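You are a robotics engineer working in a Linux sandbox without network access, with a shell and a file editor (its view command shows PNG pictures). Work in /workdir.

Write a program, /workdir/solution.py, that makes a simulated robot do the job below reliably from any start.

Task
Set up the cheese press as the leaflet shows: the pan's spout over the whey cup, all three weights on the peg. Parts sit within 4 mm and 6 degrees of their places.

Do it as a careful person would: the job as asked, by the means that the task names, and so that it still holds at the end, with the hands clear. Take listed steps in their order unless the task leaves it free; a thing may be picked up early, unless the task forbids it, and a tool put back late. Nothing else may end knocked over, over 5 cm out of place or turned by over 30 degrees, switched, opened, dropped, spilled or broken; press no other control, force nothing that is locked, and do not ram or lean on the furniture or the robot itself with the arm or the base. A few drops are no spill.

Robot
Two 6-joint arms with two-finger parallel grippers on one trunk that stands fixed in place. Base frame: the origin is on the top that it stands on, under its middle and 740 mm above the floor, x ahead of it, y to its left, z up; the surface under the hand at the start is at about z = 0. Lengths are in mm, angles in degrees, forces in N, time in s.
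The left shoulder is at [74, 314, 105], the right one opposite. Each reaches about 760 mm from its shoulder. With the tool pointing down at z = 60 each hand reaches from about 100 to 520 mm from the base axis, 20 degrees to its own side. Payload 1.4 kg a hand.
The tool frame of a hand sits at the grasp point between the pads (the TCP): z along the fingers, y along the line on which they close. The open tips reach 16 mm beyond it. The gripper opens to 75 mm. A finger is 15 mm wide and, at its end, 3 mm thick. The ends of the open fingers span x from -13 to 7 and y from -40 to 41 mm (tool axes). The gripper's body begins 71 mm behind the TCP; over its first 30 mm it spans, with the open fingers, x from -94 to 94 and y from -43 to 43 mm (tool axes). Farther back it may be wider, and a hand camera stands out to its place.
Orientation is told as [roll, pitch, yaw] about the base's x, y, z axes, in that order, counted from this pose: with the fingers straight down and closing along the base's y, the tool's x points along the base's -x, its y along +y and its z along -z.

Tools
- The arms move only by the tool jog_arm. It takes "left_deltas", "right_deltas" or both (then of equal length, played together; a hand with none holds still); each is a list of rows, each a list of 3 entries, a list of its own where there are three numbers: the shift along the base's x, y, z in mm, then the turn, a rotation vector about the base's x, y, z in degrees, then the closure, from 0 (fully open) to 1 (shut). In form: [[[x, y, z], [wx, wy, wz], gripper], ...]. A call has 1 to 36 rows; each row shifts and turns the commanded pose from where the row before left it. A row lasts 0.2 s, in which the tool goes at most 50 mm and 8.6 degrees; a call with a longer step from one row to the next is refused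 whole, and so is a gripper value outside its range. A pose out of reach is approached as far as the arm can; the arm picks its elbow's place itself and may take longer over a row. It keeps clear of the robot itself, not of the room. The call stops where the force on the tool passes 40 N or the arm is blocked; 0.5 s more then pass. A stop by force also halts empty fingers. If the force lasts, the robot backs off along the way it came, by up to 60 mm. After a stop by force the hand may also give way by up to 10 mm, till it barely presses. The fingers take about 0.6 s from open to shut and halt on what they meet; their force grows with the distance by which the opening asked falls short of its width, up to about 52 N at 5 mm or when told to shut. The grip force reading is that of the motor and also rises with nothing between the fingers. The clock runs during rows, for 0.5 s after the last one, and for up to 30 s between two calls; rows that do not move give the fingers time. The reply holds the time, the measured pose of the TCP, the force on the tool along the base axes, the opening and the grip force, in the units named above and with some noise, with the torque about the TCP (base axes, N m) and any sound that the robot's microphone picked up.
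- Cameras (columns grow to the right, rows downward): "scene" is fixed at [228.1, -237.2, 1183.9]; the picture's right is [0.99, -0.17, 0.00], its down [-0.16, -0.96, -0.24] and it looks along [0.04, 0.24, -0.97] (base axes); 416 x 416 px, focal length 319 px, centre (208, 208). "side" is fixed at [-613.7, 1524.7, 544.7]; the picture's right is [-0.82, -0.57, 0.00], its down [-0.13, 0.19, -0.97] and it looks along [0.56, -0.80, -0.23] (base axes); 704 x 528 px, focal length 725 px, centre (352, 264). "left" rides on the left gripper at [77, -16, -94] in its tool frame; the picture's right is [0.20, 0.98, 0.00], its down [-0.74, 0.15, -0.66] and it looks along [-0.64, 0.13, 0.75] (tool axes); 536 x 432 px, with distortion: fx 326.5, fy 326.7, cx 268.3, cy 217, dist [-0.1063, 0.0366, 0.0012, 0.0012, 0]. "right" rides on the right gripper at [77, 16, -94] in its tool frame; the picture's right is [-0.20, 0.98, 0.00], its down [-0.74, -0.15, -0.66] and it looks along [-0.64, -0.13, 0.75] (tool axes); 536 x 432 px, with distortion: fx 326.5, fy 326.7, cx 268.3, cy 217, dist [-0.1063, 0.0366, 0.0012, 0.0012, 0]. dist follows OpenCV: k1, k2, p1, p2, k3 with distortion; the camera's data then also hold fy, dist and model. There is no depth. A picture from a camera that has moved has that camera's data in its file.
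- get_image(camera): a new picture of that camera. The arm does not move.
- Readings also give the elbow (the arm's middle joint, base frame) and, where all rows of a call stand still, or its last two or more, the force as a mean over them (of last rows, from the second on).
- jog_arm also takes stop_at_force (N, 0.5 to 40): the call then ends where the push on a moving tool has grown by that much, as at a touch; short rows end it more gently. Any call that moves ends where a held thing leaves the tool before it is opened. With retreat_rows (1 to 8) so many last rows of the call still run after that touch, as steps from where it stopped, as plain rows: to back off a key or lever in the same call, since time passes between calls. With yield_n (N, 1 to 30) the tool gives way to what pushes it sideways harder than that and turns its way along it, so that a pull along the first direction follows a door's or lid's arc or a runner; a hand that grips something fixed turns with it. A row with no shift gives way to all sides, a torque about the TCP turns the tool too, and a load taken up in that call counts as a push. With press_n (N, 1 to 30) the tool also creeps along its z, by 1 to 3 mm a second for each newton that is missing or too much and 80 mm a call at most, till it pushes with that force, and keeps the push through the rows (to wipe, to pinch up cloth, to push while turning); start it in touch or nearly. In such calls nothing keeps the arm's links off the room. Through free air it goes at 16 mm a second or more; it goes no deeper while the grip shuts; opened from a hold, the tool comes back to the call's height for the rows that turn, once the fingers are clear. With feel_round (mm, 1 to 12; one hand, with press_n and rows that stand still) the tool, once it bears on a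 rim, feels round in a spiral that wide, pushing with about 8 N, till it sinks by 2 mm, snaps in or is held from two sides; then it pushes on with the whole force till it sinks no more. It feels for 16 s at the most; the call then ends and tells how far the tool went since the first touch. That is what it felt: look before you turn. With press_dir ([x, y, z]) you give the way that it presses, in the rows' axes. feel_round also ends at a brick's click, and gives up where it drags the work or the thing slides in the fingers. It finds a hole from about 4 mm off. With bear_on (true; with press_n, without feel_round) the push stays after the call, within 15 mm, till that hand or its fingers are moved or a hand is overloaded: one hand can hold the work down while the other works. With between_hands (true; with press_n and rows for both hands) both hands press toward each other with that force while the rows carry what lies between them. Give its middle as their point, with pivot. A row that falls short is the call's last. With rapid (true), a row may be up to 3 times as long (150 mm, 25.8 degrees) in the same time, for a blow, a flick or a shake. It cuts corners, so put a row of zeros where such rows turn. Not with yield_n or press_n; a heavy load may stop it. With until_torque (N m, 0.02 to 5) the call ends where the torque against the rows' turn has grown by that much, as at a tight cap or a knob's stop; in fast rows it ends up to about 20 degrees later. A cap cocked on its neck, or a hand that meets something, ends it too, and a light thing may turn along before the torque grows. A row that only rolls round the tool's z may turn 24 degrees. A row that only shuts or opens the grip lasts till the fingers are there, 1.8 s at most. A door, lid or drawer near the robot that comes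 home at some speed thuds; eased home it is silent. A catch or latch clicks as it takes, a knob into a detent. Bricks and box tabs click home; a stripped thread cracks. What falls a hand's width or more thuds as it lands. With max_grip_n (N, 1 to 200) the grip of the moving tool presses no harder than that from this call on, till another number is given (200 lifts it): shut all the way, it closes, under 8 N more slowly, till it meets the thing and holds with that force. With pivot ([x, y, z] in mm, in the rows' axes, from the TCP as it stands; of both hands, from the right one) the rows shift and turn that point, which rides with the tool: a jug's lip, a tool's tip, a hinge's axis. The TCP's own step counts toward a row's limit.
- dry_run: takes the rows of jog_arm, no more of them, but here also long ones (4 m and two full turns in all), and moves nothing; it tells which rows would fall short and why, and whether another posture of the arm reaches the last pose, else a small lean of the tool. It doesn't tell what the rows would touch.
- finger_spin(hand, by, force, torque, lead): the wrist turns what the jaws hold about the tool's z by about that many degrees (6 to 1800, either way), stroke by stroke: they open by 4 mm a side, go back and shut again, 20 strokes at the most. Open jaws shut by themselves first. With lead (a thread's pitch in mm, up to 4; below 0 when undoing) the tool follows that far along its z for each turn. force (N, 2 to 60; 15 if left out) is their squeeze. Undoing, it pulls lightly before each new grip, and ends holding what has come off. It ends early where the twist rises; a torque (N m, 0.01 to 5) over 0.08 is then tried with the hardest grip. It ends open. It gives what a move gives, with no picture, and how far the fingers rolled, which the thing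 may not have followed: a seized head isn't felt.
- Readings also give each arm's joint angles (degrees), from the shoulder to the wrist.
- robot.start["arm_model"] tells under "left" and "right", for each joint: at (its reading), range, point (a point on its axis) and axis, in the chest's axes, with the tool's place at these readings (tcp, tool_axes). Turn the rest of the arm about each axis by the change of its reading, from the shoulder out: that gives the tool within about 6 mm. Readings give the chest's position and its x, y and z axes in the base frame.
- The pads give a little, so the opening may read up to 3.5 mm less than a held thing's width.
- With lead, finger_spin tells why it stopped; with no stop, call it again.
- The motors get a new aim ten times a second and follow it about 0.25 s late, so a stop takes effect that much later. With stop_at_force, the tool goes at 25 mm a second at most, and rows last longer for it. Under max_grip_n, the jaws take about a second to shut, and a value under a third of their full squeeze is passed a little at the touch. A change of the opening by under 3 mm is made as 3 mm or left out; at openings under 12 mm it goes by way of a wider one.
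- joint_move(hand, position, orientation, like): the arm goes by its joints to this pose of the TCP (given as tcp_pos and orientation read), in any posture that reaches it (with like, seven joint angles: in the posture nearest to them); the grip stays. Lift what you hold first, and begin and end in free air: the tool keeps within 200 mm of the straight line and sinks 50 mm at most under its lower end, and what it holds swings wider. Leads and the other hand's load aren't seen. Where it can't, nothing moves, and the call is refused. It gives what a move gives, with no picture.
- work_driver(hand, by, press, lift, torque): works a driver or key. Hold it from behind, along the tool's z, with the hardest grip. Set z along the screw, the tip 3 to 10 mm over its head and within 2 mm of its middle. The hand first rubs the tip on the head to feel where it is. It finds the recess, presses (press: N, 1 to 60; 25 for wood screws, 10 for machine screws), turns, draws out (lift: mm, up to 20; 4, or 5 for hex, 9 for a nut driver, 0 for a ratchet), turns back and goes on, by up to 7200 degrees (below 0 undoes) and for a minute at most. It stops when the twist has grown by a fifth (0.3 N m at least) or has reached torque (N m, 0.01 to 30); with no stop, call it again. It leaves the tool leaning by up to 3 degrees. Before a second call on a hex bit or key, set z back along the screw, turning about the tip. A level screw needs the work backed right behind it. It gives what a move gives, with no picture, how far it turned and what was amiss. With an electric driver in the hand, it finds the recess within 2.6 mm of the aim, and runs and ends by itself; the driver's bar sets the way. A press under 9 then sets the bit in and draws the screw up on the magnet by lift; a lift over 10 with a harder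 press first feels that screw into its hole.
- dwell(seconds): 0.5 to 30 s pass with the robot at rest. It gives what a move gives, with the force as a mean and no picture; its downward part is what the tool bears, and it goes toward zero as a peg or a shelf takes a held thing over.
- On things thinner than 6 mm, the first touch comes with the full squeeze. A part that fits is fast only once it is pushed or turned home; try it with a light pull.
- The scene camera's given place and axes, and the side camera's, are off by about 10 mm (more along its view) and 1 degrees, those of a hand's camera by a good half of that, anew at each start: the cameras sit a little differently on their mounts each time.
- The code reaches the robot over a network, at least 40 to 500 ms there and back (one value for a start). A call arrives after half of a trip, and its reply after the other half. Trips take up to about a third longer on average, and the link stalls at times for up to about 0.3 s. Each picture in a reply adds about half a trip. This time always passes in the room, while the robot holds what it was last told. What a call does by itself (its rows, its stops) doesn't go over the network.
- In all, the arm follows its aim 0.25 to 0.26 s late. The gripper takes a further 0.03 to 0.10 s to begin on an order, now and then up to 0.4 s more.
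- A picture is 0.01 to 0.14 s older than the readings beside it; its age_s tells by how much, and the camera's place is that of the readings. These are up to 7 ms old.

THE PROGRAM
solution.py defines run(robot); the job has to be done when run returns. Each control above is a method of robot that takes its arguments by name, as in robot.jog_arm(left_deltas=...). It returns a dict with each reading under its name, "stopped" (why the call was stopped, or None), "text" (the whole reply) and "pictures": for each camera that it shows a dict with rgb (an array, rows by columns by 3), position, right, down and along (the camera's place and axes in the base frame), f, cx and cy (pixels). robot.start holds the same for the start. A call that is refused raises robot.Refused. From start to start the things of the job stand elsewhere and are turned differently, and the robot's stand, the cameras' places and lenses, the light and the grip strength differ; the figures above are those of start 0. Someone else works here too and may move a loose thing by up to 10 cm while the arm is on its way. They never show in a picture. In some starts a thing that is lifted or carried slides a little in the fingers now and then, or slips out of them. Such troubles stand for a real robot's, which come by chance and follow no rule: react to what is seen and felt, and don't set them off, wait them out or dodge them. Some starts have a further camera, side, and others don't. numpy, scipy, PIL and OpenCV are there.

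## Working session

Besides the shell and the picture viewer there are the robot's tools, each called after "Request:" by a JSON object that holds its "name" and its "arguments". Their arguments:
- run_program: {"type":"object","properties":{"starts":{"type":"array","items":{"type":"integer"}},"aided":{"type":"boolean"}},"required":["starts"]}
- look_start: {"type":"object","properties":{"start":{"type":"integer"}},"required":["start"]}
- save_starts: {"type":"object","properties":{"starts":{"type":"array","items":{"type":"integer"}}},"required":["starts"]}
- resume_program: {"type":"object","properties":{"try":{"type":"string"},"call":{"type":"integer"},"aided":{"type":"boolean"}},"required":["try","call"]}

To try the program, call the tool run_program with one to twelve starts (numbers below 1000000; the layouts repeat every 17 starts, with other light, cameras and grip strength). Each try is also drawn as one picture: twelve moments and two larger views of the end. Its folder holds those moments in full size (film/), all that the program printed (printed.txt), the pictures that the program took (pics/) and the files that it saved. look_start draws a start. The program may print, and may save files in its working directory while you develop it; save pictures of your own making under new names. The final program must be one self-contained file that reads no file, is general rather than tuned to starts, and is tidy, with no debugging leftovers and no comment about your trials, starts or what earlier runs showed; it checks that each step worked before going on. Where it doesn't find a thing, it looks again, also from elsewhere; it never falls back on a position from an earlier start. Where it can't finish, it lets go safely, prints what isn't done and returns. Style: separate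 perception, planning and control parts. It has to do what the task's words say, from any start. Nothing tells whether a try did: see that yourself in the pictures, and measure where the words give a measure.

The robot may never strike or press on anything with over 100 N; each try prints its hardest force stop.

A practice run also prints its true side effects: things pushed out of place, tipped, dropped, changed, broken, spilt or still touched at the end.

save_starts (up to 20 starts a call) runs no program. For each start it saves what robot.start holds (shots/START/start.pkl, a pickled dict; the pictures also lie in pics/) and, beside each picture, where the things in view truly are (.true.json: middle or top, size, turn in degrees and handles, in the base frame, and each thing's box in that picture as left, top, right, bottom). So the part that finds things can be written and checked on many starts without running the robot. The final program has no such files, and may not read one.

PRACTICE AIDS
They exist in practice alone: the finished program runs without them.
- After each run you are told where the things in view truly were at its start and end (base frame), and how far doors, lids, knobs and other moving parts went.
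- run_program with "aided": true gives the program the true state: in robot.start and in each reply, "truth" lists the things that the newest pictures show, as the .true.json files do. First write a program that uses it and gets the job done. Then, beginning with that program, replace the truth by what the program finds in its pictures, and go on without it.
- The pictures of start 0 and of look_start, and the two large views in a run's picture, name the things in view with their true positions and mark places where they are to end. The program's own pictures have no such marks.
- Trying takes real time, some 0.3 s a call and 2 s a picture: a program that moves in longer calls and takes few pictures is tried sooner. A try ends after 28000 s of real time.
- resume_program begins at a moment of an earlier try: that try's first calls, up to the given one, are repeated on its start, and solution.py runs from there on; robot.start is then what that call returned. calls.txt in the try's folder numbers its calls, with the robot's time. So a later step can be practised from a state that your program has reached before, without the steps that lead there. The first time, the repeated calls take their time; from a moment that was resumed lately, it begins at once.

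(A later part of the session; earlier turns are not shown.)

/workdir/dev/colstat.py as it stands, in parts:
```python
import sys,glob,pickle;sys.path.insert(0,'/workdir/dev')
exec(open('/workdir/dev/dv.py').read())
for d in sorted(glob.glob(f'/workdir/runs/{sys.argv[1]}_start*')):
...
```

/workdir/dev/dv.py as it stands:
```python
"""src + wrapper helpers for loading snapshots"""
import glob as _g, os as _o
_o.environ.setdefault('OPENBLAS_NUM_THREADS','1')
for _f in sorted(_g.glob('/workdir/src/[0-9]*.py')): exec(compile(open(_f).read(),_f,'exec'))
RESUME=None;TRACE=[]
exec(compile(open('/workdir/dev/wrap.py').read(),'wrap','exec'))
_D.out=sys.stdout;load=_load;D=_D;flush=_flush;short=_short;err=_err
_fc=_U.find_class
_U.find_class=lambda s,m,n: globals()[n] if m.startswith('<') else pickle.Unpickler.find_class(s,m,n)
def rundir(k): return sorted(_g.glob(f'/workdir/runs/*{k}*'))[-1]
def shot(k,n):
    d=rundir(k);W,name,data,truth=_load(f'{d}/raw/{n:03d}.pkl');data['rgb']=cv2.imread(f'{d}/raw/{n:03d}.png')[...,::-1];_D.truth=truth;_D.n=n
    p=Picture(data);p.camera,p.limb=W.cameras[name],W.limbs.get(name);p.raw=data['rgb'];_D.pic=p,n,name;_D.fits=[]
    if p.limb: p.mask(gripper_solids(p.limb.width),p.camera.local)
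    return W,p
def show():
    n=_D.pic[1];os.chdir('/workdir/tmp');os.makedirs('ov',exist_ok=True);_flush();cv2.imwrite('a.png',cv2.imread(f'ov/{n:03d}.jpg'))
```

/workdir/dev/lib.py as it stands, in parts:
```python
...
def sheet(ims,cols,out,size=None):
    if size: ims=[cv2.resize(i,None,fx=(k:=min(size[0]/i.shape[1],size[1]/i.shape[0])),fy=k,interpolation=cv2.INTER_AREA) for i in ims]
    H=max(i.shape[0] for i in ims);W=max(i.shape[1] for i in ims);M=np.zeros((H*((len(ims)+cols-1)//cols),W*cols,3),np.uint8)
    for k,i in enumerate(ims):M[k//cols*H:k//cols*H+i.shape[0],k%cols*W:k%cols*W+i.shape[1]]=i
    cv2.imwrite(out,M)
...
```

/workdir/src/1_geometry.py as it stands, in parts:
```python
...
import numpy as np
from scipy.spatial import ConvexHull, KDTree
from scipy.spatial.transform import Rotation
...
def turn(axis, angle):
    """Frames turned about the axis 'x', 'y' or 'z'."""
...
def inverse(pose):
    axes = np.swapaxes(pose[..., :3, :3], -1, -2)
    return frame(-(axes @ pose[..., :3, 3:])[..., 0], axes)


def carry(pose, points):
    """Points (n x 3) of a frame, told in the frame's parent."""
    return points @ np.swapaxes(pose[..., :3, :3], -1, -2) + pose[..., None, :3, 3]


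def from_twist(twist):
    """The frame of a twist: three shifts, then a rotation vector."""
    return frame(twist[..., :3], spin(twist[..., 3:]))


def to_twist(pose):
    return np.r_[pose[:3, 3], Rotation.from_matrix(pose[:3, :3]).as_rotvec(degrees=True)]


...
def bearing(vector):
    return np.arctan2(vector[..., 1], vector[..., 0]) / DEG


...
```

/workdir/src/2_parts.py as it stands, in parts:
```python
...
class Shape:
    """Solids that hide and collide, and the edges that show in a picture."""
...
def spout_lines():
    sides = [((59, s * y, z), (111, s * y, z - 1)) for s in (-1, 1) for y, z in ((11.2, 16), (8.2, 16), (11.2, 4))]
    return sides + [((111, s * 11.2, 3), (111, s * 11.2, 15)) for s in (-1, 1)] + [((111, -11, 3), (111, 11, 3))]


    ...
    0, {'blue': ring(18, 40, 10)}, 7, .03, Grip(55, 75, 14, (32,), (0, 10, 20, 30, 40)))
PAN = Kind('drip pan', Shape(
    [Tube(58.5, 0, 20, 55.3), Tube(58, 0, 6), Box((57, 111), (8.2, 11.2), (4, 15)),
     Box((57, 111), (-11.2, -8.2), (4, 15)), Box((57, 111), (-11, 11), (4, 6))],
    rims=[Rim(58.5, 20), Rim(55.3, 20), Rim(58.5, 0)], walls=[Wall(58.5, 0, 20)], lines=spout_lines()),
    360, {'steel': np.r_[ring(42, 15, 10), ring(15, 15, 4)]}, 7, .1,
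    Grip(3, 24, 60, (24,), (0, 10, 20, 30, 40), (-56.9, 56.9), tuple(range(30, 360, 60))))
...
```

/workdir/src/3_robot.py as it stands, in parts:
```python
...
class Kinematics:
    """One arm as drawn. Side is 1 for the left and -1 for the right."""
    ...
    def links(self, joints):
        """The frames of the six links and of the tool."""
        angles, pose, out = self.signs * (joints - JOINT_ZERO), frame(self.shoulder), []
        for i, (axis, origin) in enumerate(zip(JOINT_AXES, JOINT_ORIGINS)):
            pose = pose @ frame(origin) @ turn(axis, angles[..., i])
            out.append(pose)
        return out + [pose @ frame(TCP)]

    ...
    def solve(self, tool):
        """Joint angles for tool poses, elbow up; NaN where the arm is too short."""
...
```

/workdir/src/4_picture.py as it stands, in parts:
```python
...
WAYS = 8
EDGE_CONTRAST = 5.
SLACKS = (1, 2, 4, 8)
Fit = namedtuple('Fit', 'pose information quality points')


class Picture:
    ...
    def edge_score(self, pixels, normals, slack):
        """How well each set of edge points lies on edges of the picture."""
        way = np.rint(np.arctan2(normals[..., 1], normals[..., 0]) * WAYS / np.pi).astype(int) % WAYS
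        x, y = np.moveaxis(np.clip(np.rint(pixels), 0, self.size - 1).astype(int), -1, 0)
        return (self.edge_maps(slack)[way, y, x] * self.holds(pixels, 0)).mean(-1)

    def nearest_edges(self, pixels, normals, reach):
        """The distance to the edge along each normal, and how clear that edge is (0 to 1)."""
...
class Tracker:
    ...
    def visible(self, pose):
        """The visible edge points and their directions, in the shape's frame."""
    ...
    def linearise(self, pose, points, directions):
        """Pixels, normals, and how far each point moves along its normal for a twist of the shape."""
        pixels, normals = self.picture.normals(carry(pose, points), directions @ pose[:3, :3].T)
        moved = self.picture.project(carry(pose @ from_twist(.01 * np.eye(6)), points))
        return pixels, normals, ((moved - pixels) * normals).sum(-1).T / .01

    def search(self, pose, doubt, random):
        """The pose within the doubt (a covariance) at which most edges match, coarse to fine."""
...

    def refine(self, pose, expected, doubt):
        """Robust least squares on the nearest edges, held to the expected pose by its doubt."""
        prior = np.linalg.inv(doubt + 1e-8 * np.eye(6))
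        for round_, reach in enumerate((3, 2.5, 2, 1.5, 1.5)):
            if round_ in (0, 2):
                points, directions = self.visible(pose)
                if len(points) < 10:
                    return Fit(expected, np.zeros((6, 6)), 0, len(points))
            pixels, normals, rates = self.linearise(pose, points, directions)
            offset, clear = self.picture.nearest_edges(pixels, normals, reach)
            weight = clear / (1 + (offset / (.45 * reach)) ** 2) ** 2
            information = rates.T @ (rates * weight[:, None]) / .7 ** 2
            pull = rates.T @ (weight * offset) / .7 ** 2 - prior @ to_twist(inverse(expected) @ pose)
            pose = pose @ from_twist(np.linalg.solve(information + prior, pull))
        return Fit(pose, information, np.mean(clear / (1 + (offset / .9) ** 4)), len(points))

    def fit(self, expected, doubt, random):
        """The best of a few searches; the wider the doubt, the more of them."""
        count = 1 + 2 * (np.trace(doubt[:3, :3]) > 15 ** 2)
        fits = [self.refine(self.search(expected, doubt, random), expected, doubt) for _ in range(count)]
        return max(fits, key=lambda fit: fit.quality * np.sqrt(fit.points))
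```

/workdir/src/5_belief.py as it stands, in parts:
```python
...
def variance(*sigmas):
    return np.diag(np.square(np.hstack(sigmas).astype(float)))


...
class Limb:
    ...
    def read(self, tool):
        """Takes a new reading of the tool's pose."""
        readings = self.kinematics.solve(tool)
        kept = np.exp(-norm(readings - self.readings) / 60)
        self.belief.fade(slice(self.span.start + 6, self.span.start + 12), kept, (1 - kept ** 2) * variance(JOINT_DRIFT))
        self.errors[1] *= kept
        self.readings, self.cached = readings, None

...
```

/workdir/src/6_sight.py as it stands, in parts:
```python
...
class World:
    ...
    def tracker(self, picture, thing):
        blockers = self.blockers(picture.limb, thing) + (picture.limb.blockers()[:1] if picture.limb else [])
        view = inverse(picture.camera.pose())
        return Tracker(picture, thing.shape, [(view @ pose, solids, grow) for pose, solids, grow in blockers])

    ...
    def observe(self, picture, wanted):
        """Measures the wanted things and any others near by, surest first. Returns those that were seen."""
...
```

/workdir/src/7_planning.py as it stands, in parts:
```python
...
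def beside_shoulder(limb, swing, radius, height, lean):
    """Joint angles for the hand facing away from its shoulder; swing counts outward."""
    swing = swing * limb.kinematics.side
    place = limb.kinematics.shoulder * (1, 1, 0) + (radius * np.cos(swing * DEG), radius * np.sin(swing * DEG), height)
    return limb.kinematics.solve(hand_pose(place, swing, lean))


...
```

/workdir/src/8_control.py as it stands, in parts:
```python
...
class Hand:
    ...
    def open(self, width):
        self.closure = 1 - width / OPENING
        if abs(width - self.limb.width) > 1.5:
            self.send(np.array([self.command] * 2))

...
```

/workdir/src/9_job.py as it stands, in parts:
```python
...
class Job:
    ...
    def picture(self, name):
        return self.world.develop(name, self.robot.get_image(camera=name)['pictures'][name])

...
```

View /workdir/tmp/a.png

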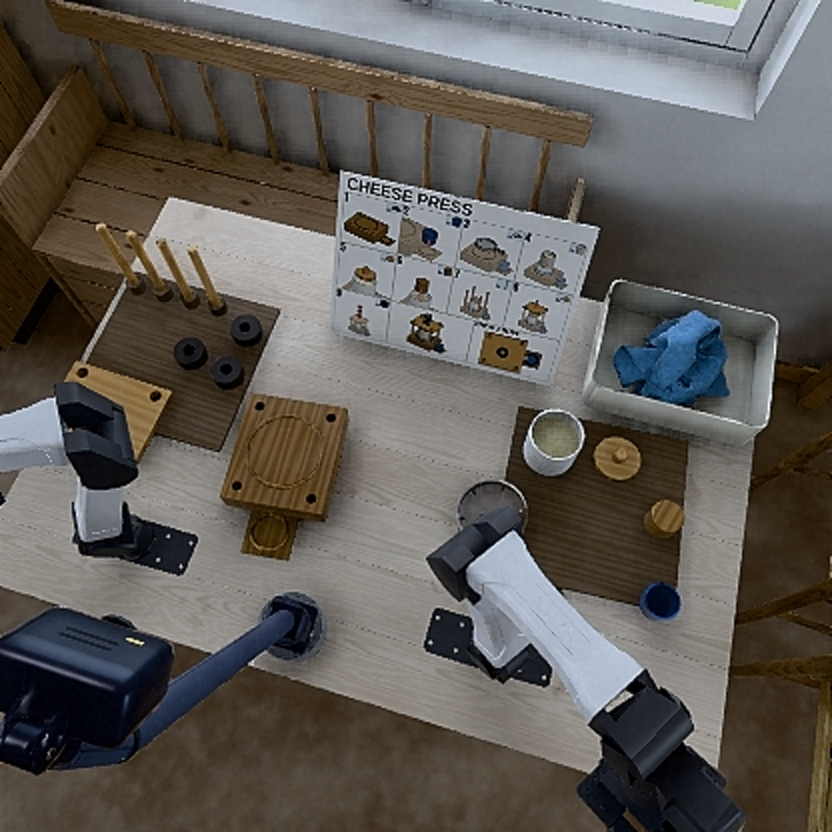

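```bash
cd /workdir && python3 - <<'E'
import sys;sys.path.insert(0,'dev')
from lib import *
class L: kinematics=Kinematics(1)
for sw,r,h,l in ((125,210,215,25),(125,210,215,0),(125,250,215,0),(125,250,200,-10),(125,280,215,10),(110,260,215,0),(140,260,215,0),(125,300,230,10)):
    q=beside_shoulder(L,sw,r,h,l);ls=L.kinematics.links(q)
    print(sw,r,h,l,q.round(),'elbow',ls[2][:3,3].round(),'back',carry(ls[2],np.array([[-60,0,0.]])).round(),'wrist',ls[3][:3,3].round(),'tcp',ls[-1][:3,3].round(),'cam',carry(ls[-1],np.array([[77,0,-94.]])).round())
E
python3 - <<'E'
import json,glob
for n in range(17):
    import pickle
    s=pickle.load(open(f'/workdir/shots/{n}/start.pkl','rb'));print(n,s['left_tcp_pos'],s['right_tcp_pos'],[round(x) for x in s['pictures']['scene']['position']])
E
```

```text
125 210 215 25 [-125.  -23.  102.   75.   90.   -0.] elbow [107. 233. 349.] back [[113. 224. 408.]] wrist [-25. 422. 451.] tcp [-60. 472. 215.] cam [[  2. 382. 268.]]
125 210 215 0 [-125.   -1.   84.   96.   90.   -0.] elbow [ 50. 314. 369.] back [[ 54. 309. 429.]] wrist [-86. 508. 455.] tcp [-60. 472. 215.] cam [[-16. 409. 309.]]
125 250 215 0 [-125.    8.   75.   97.   90.   -0.] elbow [ 27. 348. 366.] back [[ 31. 342. 426.]] wrist [-109.  541.  455.] tcp [-83. 505. 215.] cam [[-39. 442. 309.]]
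125 250 200 -10 [-125.   16.   72.  102.   90.   -0.] elbow [  7. 376. 359.] back [[  8. 374. 419.]] wrist [-132.  575.  429.] tcp [-83. 505. 200.] cam [[-49. 456. 306.]]
125 280 215 10 [-125.    6.   77.   88.   90.   -0.] elbow [ 33. 338. 368.] back [[ 38. 332. 427.]] wrist [-102.  531.  459.] tcp [-101.  529.  215.] cam [[-48. 454. 294.]]
110 260 215 0 [-110.   11.   72.   97.   90.    0.] elbow [ 36. 365. 364.] back [[ 39. 357. 424.]] wrist [-44. 586. 455.] tcp [-29. 544. 215.] cam [[ -3. 472. 309.]]
140 260 215 0 [-140.   11.   72.   97.   90.    0.] elbow [  7. 344. 364.] back [[ 13. 339. 424.]] wrist [-173.  495.  455.] tcp [-139.  467.  215.] cam [[-80. 418. 309.]]
125 300 230 10 [-125.   12.   66.   92.   90.   -0.] elbow [ 17. 362. 363.] back [[ 24. 351. 422.]] wrist [-113.  547.  474.] tcp [-112.  546.  230.] cam [[-59. 470. 309.]]
0 [223.5, 508.0, 115.9] [398.8, -294.4, 121.1] [228, -237, 1184]
1 [246.6, 489.7, 113.9] [398.7, -295.2, 120.7] [38, -265, 1200]
2 [259.3, 475.7, 116.6] [396.4, -295.3, 123.3] [-124, -187, 1541]
3 [195.9, 524.8, 115.3] [398.6, -294.5, 121.0] [-29, 299, 1164]
4 [254.9, 482.1, 113.0] [399.9, -295.0, 120.3] [0, -83, 1201]
5 [230.2, 502.5, 114.1] [399.7, -295.2, 120.5] [284, -48, 1227]
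6 [237.9, 496.9, 114.4] [398.9, -294.8, 120.7] [-244, -157, 1490]
7 [320.7, 544.2, 116.4] [398.5, -295.6, 120.9] [-96, -148, 1519]
8 [216.5, 512.5, 114.7] [398.9, -295.2, 121.1] [36, 228, 1208]
9 [207.2, 518.1, 115.1] [398.8, -295.1, 120.9] [-10, 441, 1154]
10 [249.6, 487.8, 125.1] [395.6, -295.0, 127.7] [42, -183, 1198]
11 [250.6, 489.2, 119.9] [398.7, -295.2, 121.0] [-132, -40, 1177]
12 [257.6, 480.6, 116.9] [399.0, -294.9, 120.6] [-143, -222, 1532]
13 [239.3, 496.7, 115.3] [398.0, -294.5, 120.5] [-21, -141, 1181]
14 [251.7, 488.3, 119.2] [398.4, -294.4, 120.4] [-160, -219, 1500]
15 [238.8, 500.1, 114.2] [399.5, -295.2, 121.0] [185, 304, 1188]
16 [229.9, 503.4, 113.7] [400.4, -294.4, 120.3] [-156, -118, 1152]
```

```bash
cd /workdir && python3 - <<'E'
import sys;sys.path.insert(0,'dev')
from lib import *
class L: kinematics=Kinematics(1)
for sw,r,h,l in ((125,260,170,10),(125,280,190,15),(125,300,215,20),(125,300,200,15),(125,320,215,20),(135,280,170,10),(135,300,200,15),(115,300,200,15)):
    q=beside_shoulder(L,sw,r,h,l);ls=L.kinematics.links(q)
    print(sw,r,h,l,q.round(),'elbow',ls[2][:3,3].round(),'back',carry(ls[2],np.array([[-60,0,0.]])).round(),'wrist',ls[3][:3,3].round(),'tcp',ls[-1][:3,3].round(),'cam',carry(ls[-1],np.array([[77,0,-94.]])).round())
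import cv2,glob
ims=[cv2.resize(cv2.imread(f),(400,300),interpolation=cv2.INTER_AREA) for f in sorted(glob.glob('/workdir/shots/*/pics/000_side.png'))[:8]]
sheet(ims,4,'tmp/a.png')
E
```

```text
125 260 170 10 [-125.   -1.   95.   77.   90.   -0.] elbow [ 52. 311. 369.] back [[ 50. 314. 429.]] wrist [-90. 514. 414.] tcp [-89. 513. 170.] cam [[-36. 437. 249.]]
125 280 190 15 [-125.   -1.   90.   76.   90.    0.] elbow [ 51. 314. 369.] back [[ 51. 313. 429.]] wrist [-89. 513. 434.] tcp [-101.  529.  190.] cam [[-44. 449. 261.]]
125 300 215 20 [-125.    1.   83.   76.   90.   -0.] elbow [ 47. 318. 369.] back [[ 51. 313. 429.]] wrist [-89. 512. 456.] tcp [-112.  546.  215.] cam [[-52. 460. 277.]]
125 300 200 15 [-125.    4.   82.   79.   90.    0.] elbow [ 37. 332. 368.] back [[ 39. 329. 428.]] wrist [-101.  530.  444.] tcp [-112.  546.  200.] cam [[-55. 465. 271.]]
125 320 215 20 [-125.    5.   78.   77.   90.   -0.] elbow [ 35. 335. 368.] back [[ 39. 329. 428.]] wrist [-100.  529.  456.] tcp [-124.  562.  215.] cam [[-64. 477. 277.]]
135 280 170 10 [-135.    3.   90.   77.   90.   -0.] elbow [ 36. 324. 369.] back [[ 34. 326. 429.]] wrist [-139.  499.  414.] tcp [-138.  498.  170.] cam [[-73. 433. 249.]]
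135 300 200 15 [-135.    4.   82.   79.   90.   -0.] elbow [ 32. 328. 368.] back [[ 35. 325. 428.]] wrist [-138.  498.  444.] tcp [-152.  512.  200.] cam [[-82. 442. 271.]]
115 300 200 15 [-115.    4.   82.   79.   90.    0.] elbow [ 43. 336. 368.] back [[ 45. 333. 428.]] wrist [-59. 554. 444.] tcp [-67. 572. 200.] cam [[-25. 482. 271.]]
```

View /workdir/tmp/a.png

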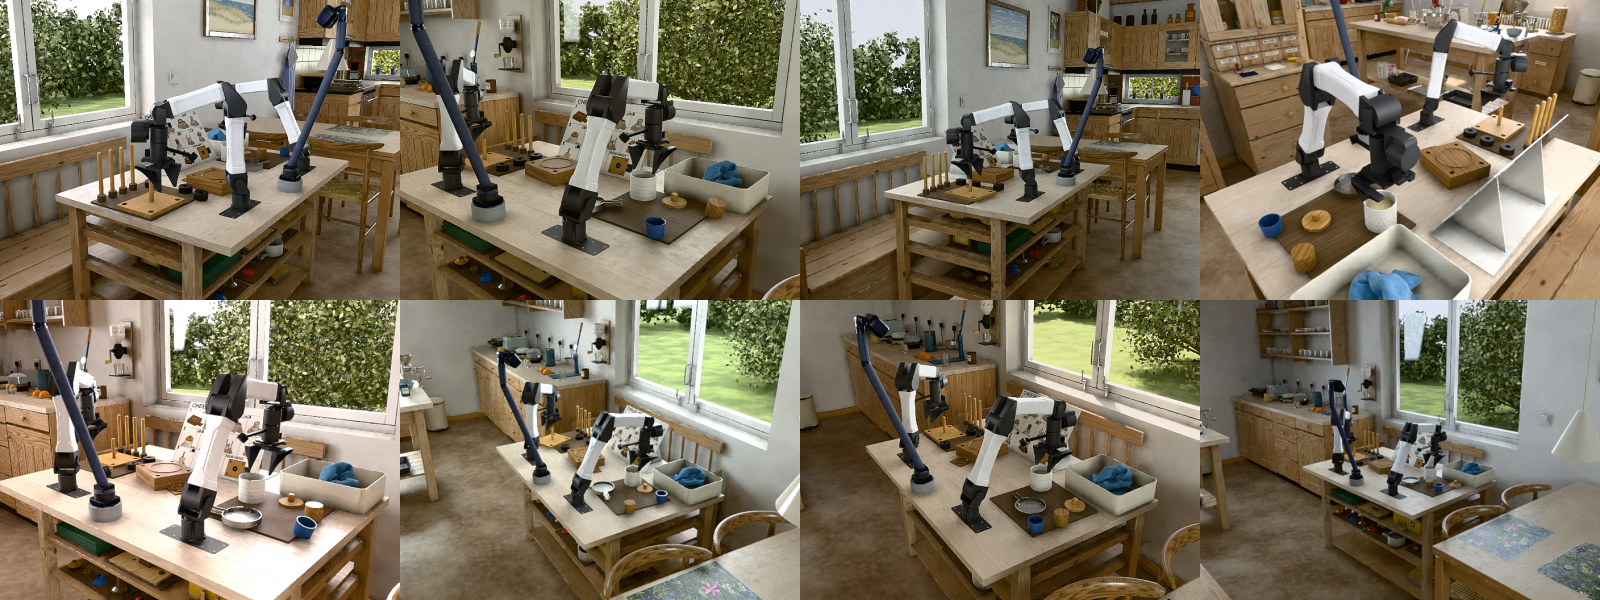

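```bash
cd /workdir && python3 - <<'E'
p='src/4_picture.py';s=open(p).read()
a=s.index("    def refine(self, pose, expected, doubt):");b=s.index("    def fit(self, expected, doubt, random):")
s=s[:a]+'''    def refine(self, pose, expected, doubt):
        """Robust least squares on the nearest edges, held to the expected pose by its doubt.

        A seventh unknown lets the whole outline swell or shrink, as blur and shading make it do.
        """
        prior, swell = np.linalg.inv(block_diag(doubt + 1e-8 * np.eye(6), SWELL ** 2)), 0
        for round_, reach in enumerate((3, 2.5, 2, 1.5, 1.5)):
            if round_ in (0, 2):
                points, directions = self.visible(pose)
                if len(points) < 10:
                    return Fit(expected, np.zeros((6, 6)), 0, len(points))
            pixels, normals, rates = self.linearise(pose, points, directions)
            outward = np.sign(((pixels - pixels.mean(0)) * normals).sum(1, keepdims=True))
            offset, clear = self.picture.nearest_edges(pixels + swell * outward * normals, normals, reach)
            rates, weight = np.c_[rates, outward], clear / (1 + (offset / (.45 * reach)) ** 2) ** 2 / EDGE_NOISE ** 2
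            data = rates.T @ (rates * weight[:, None])
            pull = rates.T @ (weight * offset) - prior @ np.r_[to_twist(inverse(expected) @ pose), swell]
            step = np.linalg.solve(data + prior, pull)
            pose, swell = pose @ from_twist(step[:6]), swell + step[6]
        information = data[:6, :6] - np.outer(data[6, :6], data[6, :6]) / (data + prior)[6, 6]
        return Fit(pose, information, np.mean(clear / (1 + (offset / .9) ** 4)), len(points))

'''+s[b:]
s=s.replace("EDGE_CONTRAST = 5.\n","EDGE_CONTRAST = 5.\nEDGE_NOISE = .7\nSWELL = .3\n")
open(p,'w').write(s)
p='src/1_geometry.py';s=open(p).read()
s=s.replace("from scipy.spatial import ConvexHull","from scipy.linalg import block_diag\nfrom scipy.spatial import ConvexHull")
open(p,'w').write(s)
E
cat > dev/spout.py <<'E'
import sys,glob,pickle,re,time
exec(open('/workdir/dev/dv.py').read())
SP=Shape(PAN.shape.solids,lines=spout_lines())
for d in sys.argv[1:]:
    ns=[int(m.group(1)) for l in open(rundir(d)+'/out.txt') if (m:=re.search(r'#(\d+) see .* pan[W0-9>]+/(\d+)',l)) and int(m.group(2))>90][:9]
    out=[]
    for n in ns:
        W,p=shot(d,n);pan=next(t for t in W.things if t.kind is PAN);W.observe.__func__ 
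        D.out=open('/dev/null','w');W.observe(p,[pan])
        tr=[t for t in D.truth or [] if t['name']=='drip pan']
        if not tr: continue
        dy=(tr[0]['yaw']-bearing(pan.pose()[:3,0]))
        t=W.tracker(p,pan);t.shape=SP;T=inverse(p.camera.pose())@pan.pose()
        yaws=np.arange(0,360,2.5);sc=[];t0=time.time()
        for y in yaws:
            P=T@turn('z',y);pts,dr=t.visible(P)
            sc.append(p.edge_score(*p.normals(carry(P,pts),dr@P[:3,:3].T),2)*min(len(pts),80)**.5 if len(pts)>=20 else -1)
        sc=np.array(sc);near=np.abs((yaws-dy+180)%360-180)<6;r=[]
        for m in (near,~(np.abs((yaws-dy+180)%360-180)<12)):
            i=np.where(m,sc,-2).argmax();P=T@turn('z',yaws[i]);f=t.refine(P,P,variance(.5,.5,.5,.3,.3,2));r.append(f'{sc[i]:.1f}:{f.quality*100:.0f}/{f.points}' if sc[i]>-1 else '-')
        out.append(f'{n}({r[0]} v {r[1]})')
    print(d,*out,flush=True)
E
(python3 dev/spout.py 017_start102 017_start103 017_start104 017_start105 017_start106 & python3 dev/spout.py 017_start107 017_start108 017_start109 017_start110 017_start111 017_start113; wait)
```

```text
017_start107 77(1.9:69/36 v 0.4:31/29) 80(1.8:71/36 v 0.7:41/24) 86(0.0:16/25 v 0.3:7/49) 116(2.5:83/48 v 1.2:40/38) 119(- v 0.7:12/33) 127(- v 1.1:37/41) 135(- v 0.6:20/20) 136(2.3:81/76 v 0.5:13/78) 139(- v 0.6:13/22)
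017_start102 10(- v 0.3:24/26) 71(- v 0.6:20/68) 74(- v 1.0:26/40) 80(- v 0.9:18/78) 114(3.0:81/109 v 0.7:20/46) 117(2.7:82/131 v 0.5:20/85) 135(1.5:48/59 v 0.4:16/63) 138(1.8:69/59 v 0.6:17/65) 146(- v 0.2:8/36)
017_start108 76(1.7:77/44 v 0.3:13/55) 79(1.2:82/20 v 0.4:13/45) 85(1.8:82/26 v 0.1:6/51) 92(1.1:72/21 v 0.4:15/23) 93(1.6:73/28 v 0.6:15/73) 98(1.6:88/21 v 0.3:25/32) 99(1.3:67/32 v 0.4:16/67) 106(1.0:34/24 v 0.4:14/95) 107(1.5:65/36 v 0.3:8/80)
017_start103 47(1.8:70/30 v 0.5:26/46) 51(1.7:73/30 v 0.6:24/46) 59(1.6:69/30 v 0.5:25/46) 66(1.5:66/30 v 0.5:22/46) 72(2.6:90/59 v 1.0:45/35) 75(2.3:83/56 v 0.5:19/28) 89(2.1:77/42 v 0.6:19/193) 95(2.4:72/42 v 0.4:16/55) 96(3.1:78/74 v 0.5:12/73)
017_start109 106(- v 0.4:11/68) 109(- v 0.4:10/58) 115(- v 0.1:8/51) 120(- v 0.3:10/61) 121(1.9:72/30 v 0.1:4/96) 124(- v 0.6:29/20) 125(1.8:69/46 v 0.1:5/71) 136(- v 0.4:12/62) 137(1.9:69/64 v 0.3:6/77)
017_start104 71(2.3:76/118 v 0.2:8/61) 74(2.8:90/136 v 0.2:5/78) 89(-0.0:4/39 v 0.3:8/44) 92(-0.1:6/63 v 0.3:7/30) 97(0.4:35/68 v 0.7:25/20) 103(0.5:50/75 v 1.1:17/147) 108(2.2:74/65 v 0.9:21/30) 109(1.6:58/49 v 0.3:9/50) 114(2.3:73/65 v 1.0:15/78)
017_start110 125(1.9:65/50 v 0.4:18/38) 128(- v 0.4:17/55) 134(- v 0.8:21/44) 142(- v 0.4:17/45) 143(2.6:79/79 v 0.4:24/80) 148(- v 0.5:26/44) 149(2.6:76/79 v 0.2:4/72) 158(- v 0.7:25/44) 159(2.5:84/73 v 0.3:12/73)
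017_start105 147(1.5:64/27 v 0.6:15/124) 150(- v 0.5:16/150) 164(- v 0.5:15/167) 169(- v 0.4:12/55) 170(2.5:59/64 v 1.1:29/61) 173(- v 0.1:6/132) 174(2.2:55/63 v 1.6:41/68) 185(- v 0.2:14/47) 186(2.4:63/62 v 1.1:36/67)
017_start111 81(2.6:92/50 v 0.7:32/36) 84(2.3:73/50 v 0.3:16/32) 90(2.4:68/74 v 0.8:23/41) 99(2.4:70/59 v 0.5:9/108) 100(- v 0.7:17/70) 105(2.3:68/60 v 0.4:8/105) 106(- v 0.6:14/53) 119(2.2:71/59 v 0.6:9/21) 120(- v 0.4:13/62)
017_start106 74(1.8:84/28 v 0.1:5/54) 77(2.2:82/48 v 0.2:5/71) 83(2.4:84/69 v 0.3:17/37) 92(2.1:80/70 v 0.4:20/37) 93(- v 0.7:31/63) 98(2.3:81/68 v 0.3:12/40) 99(- v 0.7:32/68) 104(2.1:75/68 v 0.4:9/43) 105(- v 0.7:26/22)
017_start113 68(2.2:60/114 v 0.2:15/114) 71(2.3:65/140 v 0.3:18/126) 89(- v 0.2:9/50) 92(- v 0.2:5/87) 102(- v 0.8:27/143) 108(- v 0.3:11/150) 114(- v 0.3:6/138) 128(- v 0.9:32/20) 138(- v 0.8:18/149)
```

```bash
cd /workdir && ls runs/017_start103/film runs/017_start103/pics | head -30; ls runs/ | tail -15; du -sh runs; df -h /workdir | tail -1; head -3 runs/017_start103/calls.txt | cut -c1-200
```

```text
runs/017_start103/film:
00_0s.png
01_35s.png
02_69s.png
03_111s.png
04_153s.png
05_213s.png
06_321s.png
07_442s.png
08_579s.png
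09_680s.png
10_796s.png
11_927s.png

runs/017_start103/pics:
000_left.json
000_left.png
000_right.json
000_right.png
000_scene.json
000_scene.png
000_side.json
000_side.png
007_scene.json
007_scene.png
008_left.json
008_left.png
010_right.json
010_right.png
014_left.json
014_start1
015_start1
016_start1
017_start102
017_start103
017_start104
017_start105
017_start106
017_start107
017_start108
017_start109
017_start110
017_start111
017_start112
017_start113
2.1G	runs
/dev/vda        252G  3.7G   78G   5% /
1 0.2 s dry_run
2 5.8 s jog_arm
3 6.2 s dry_run
```

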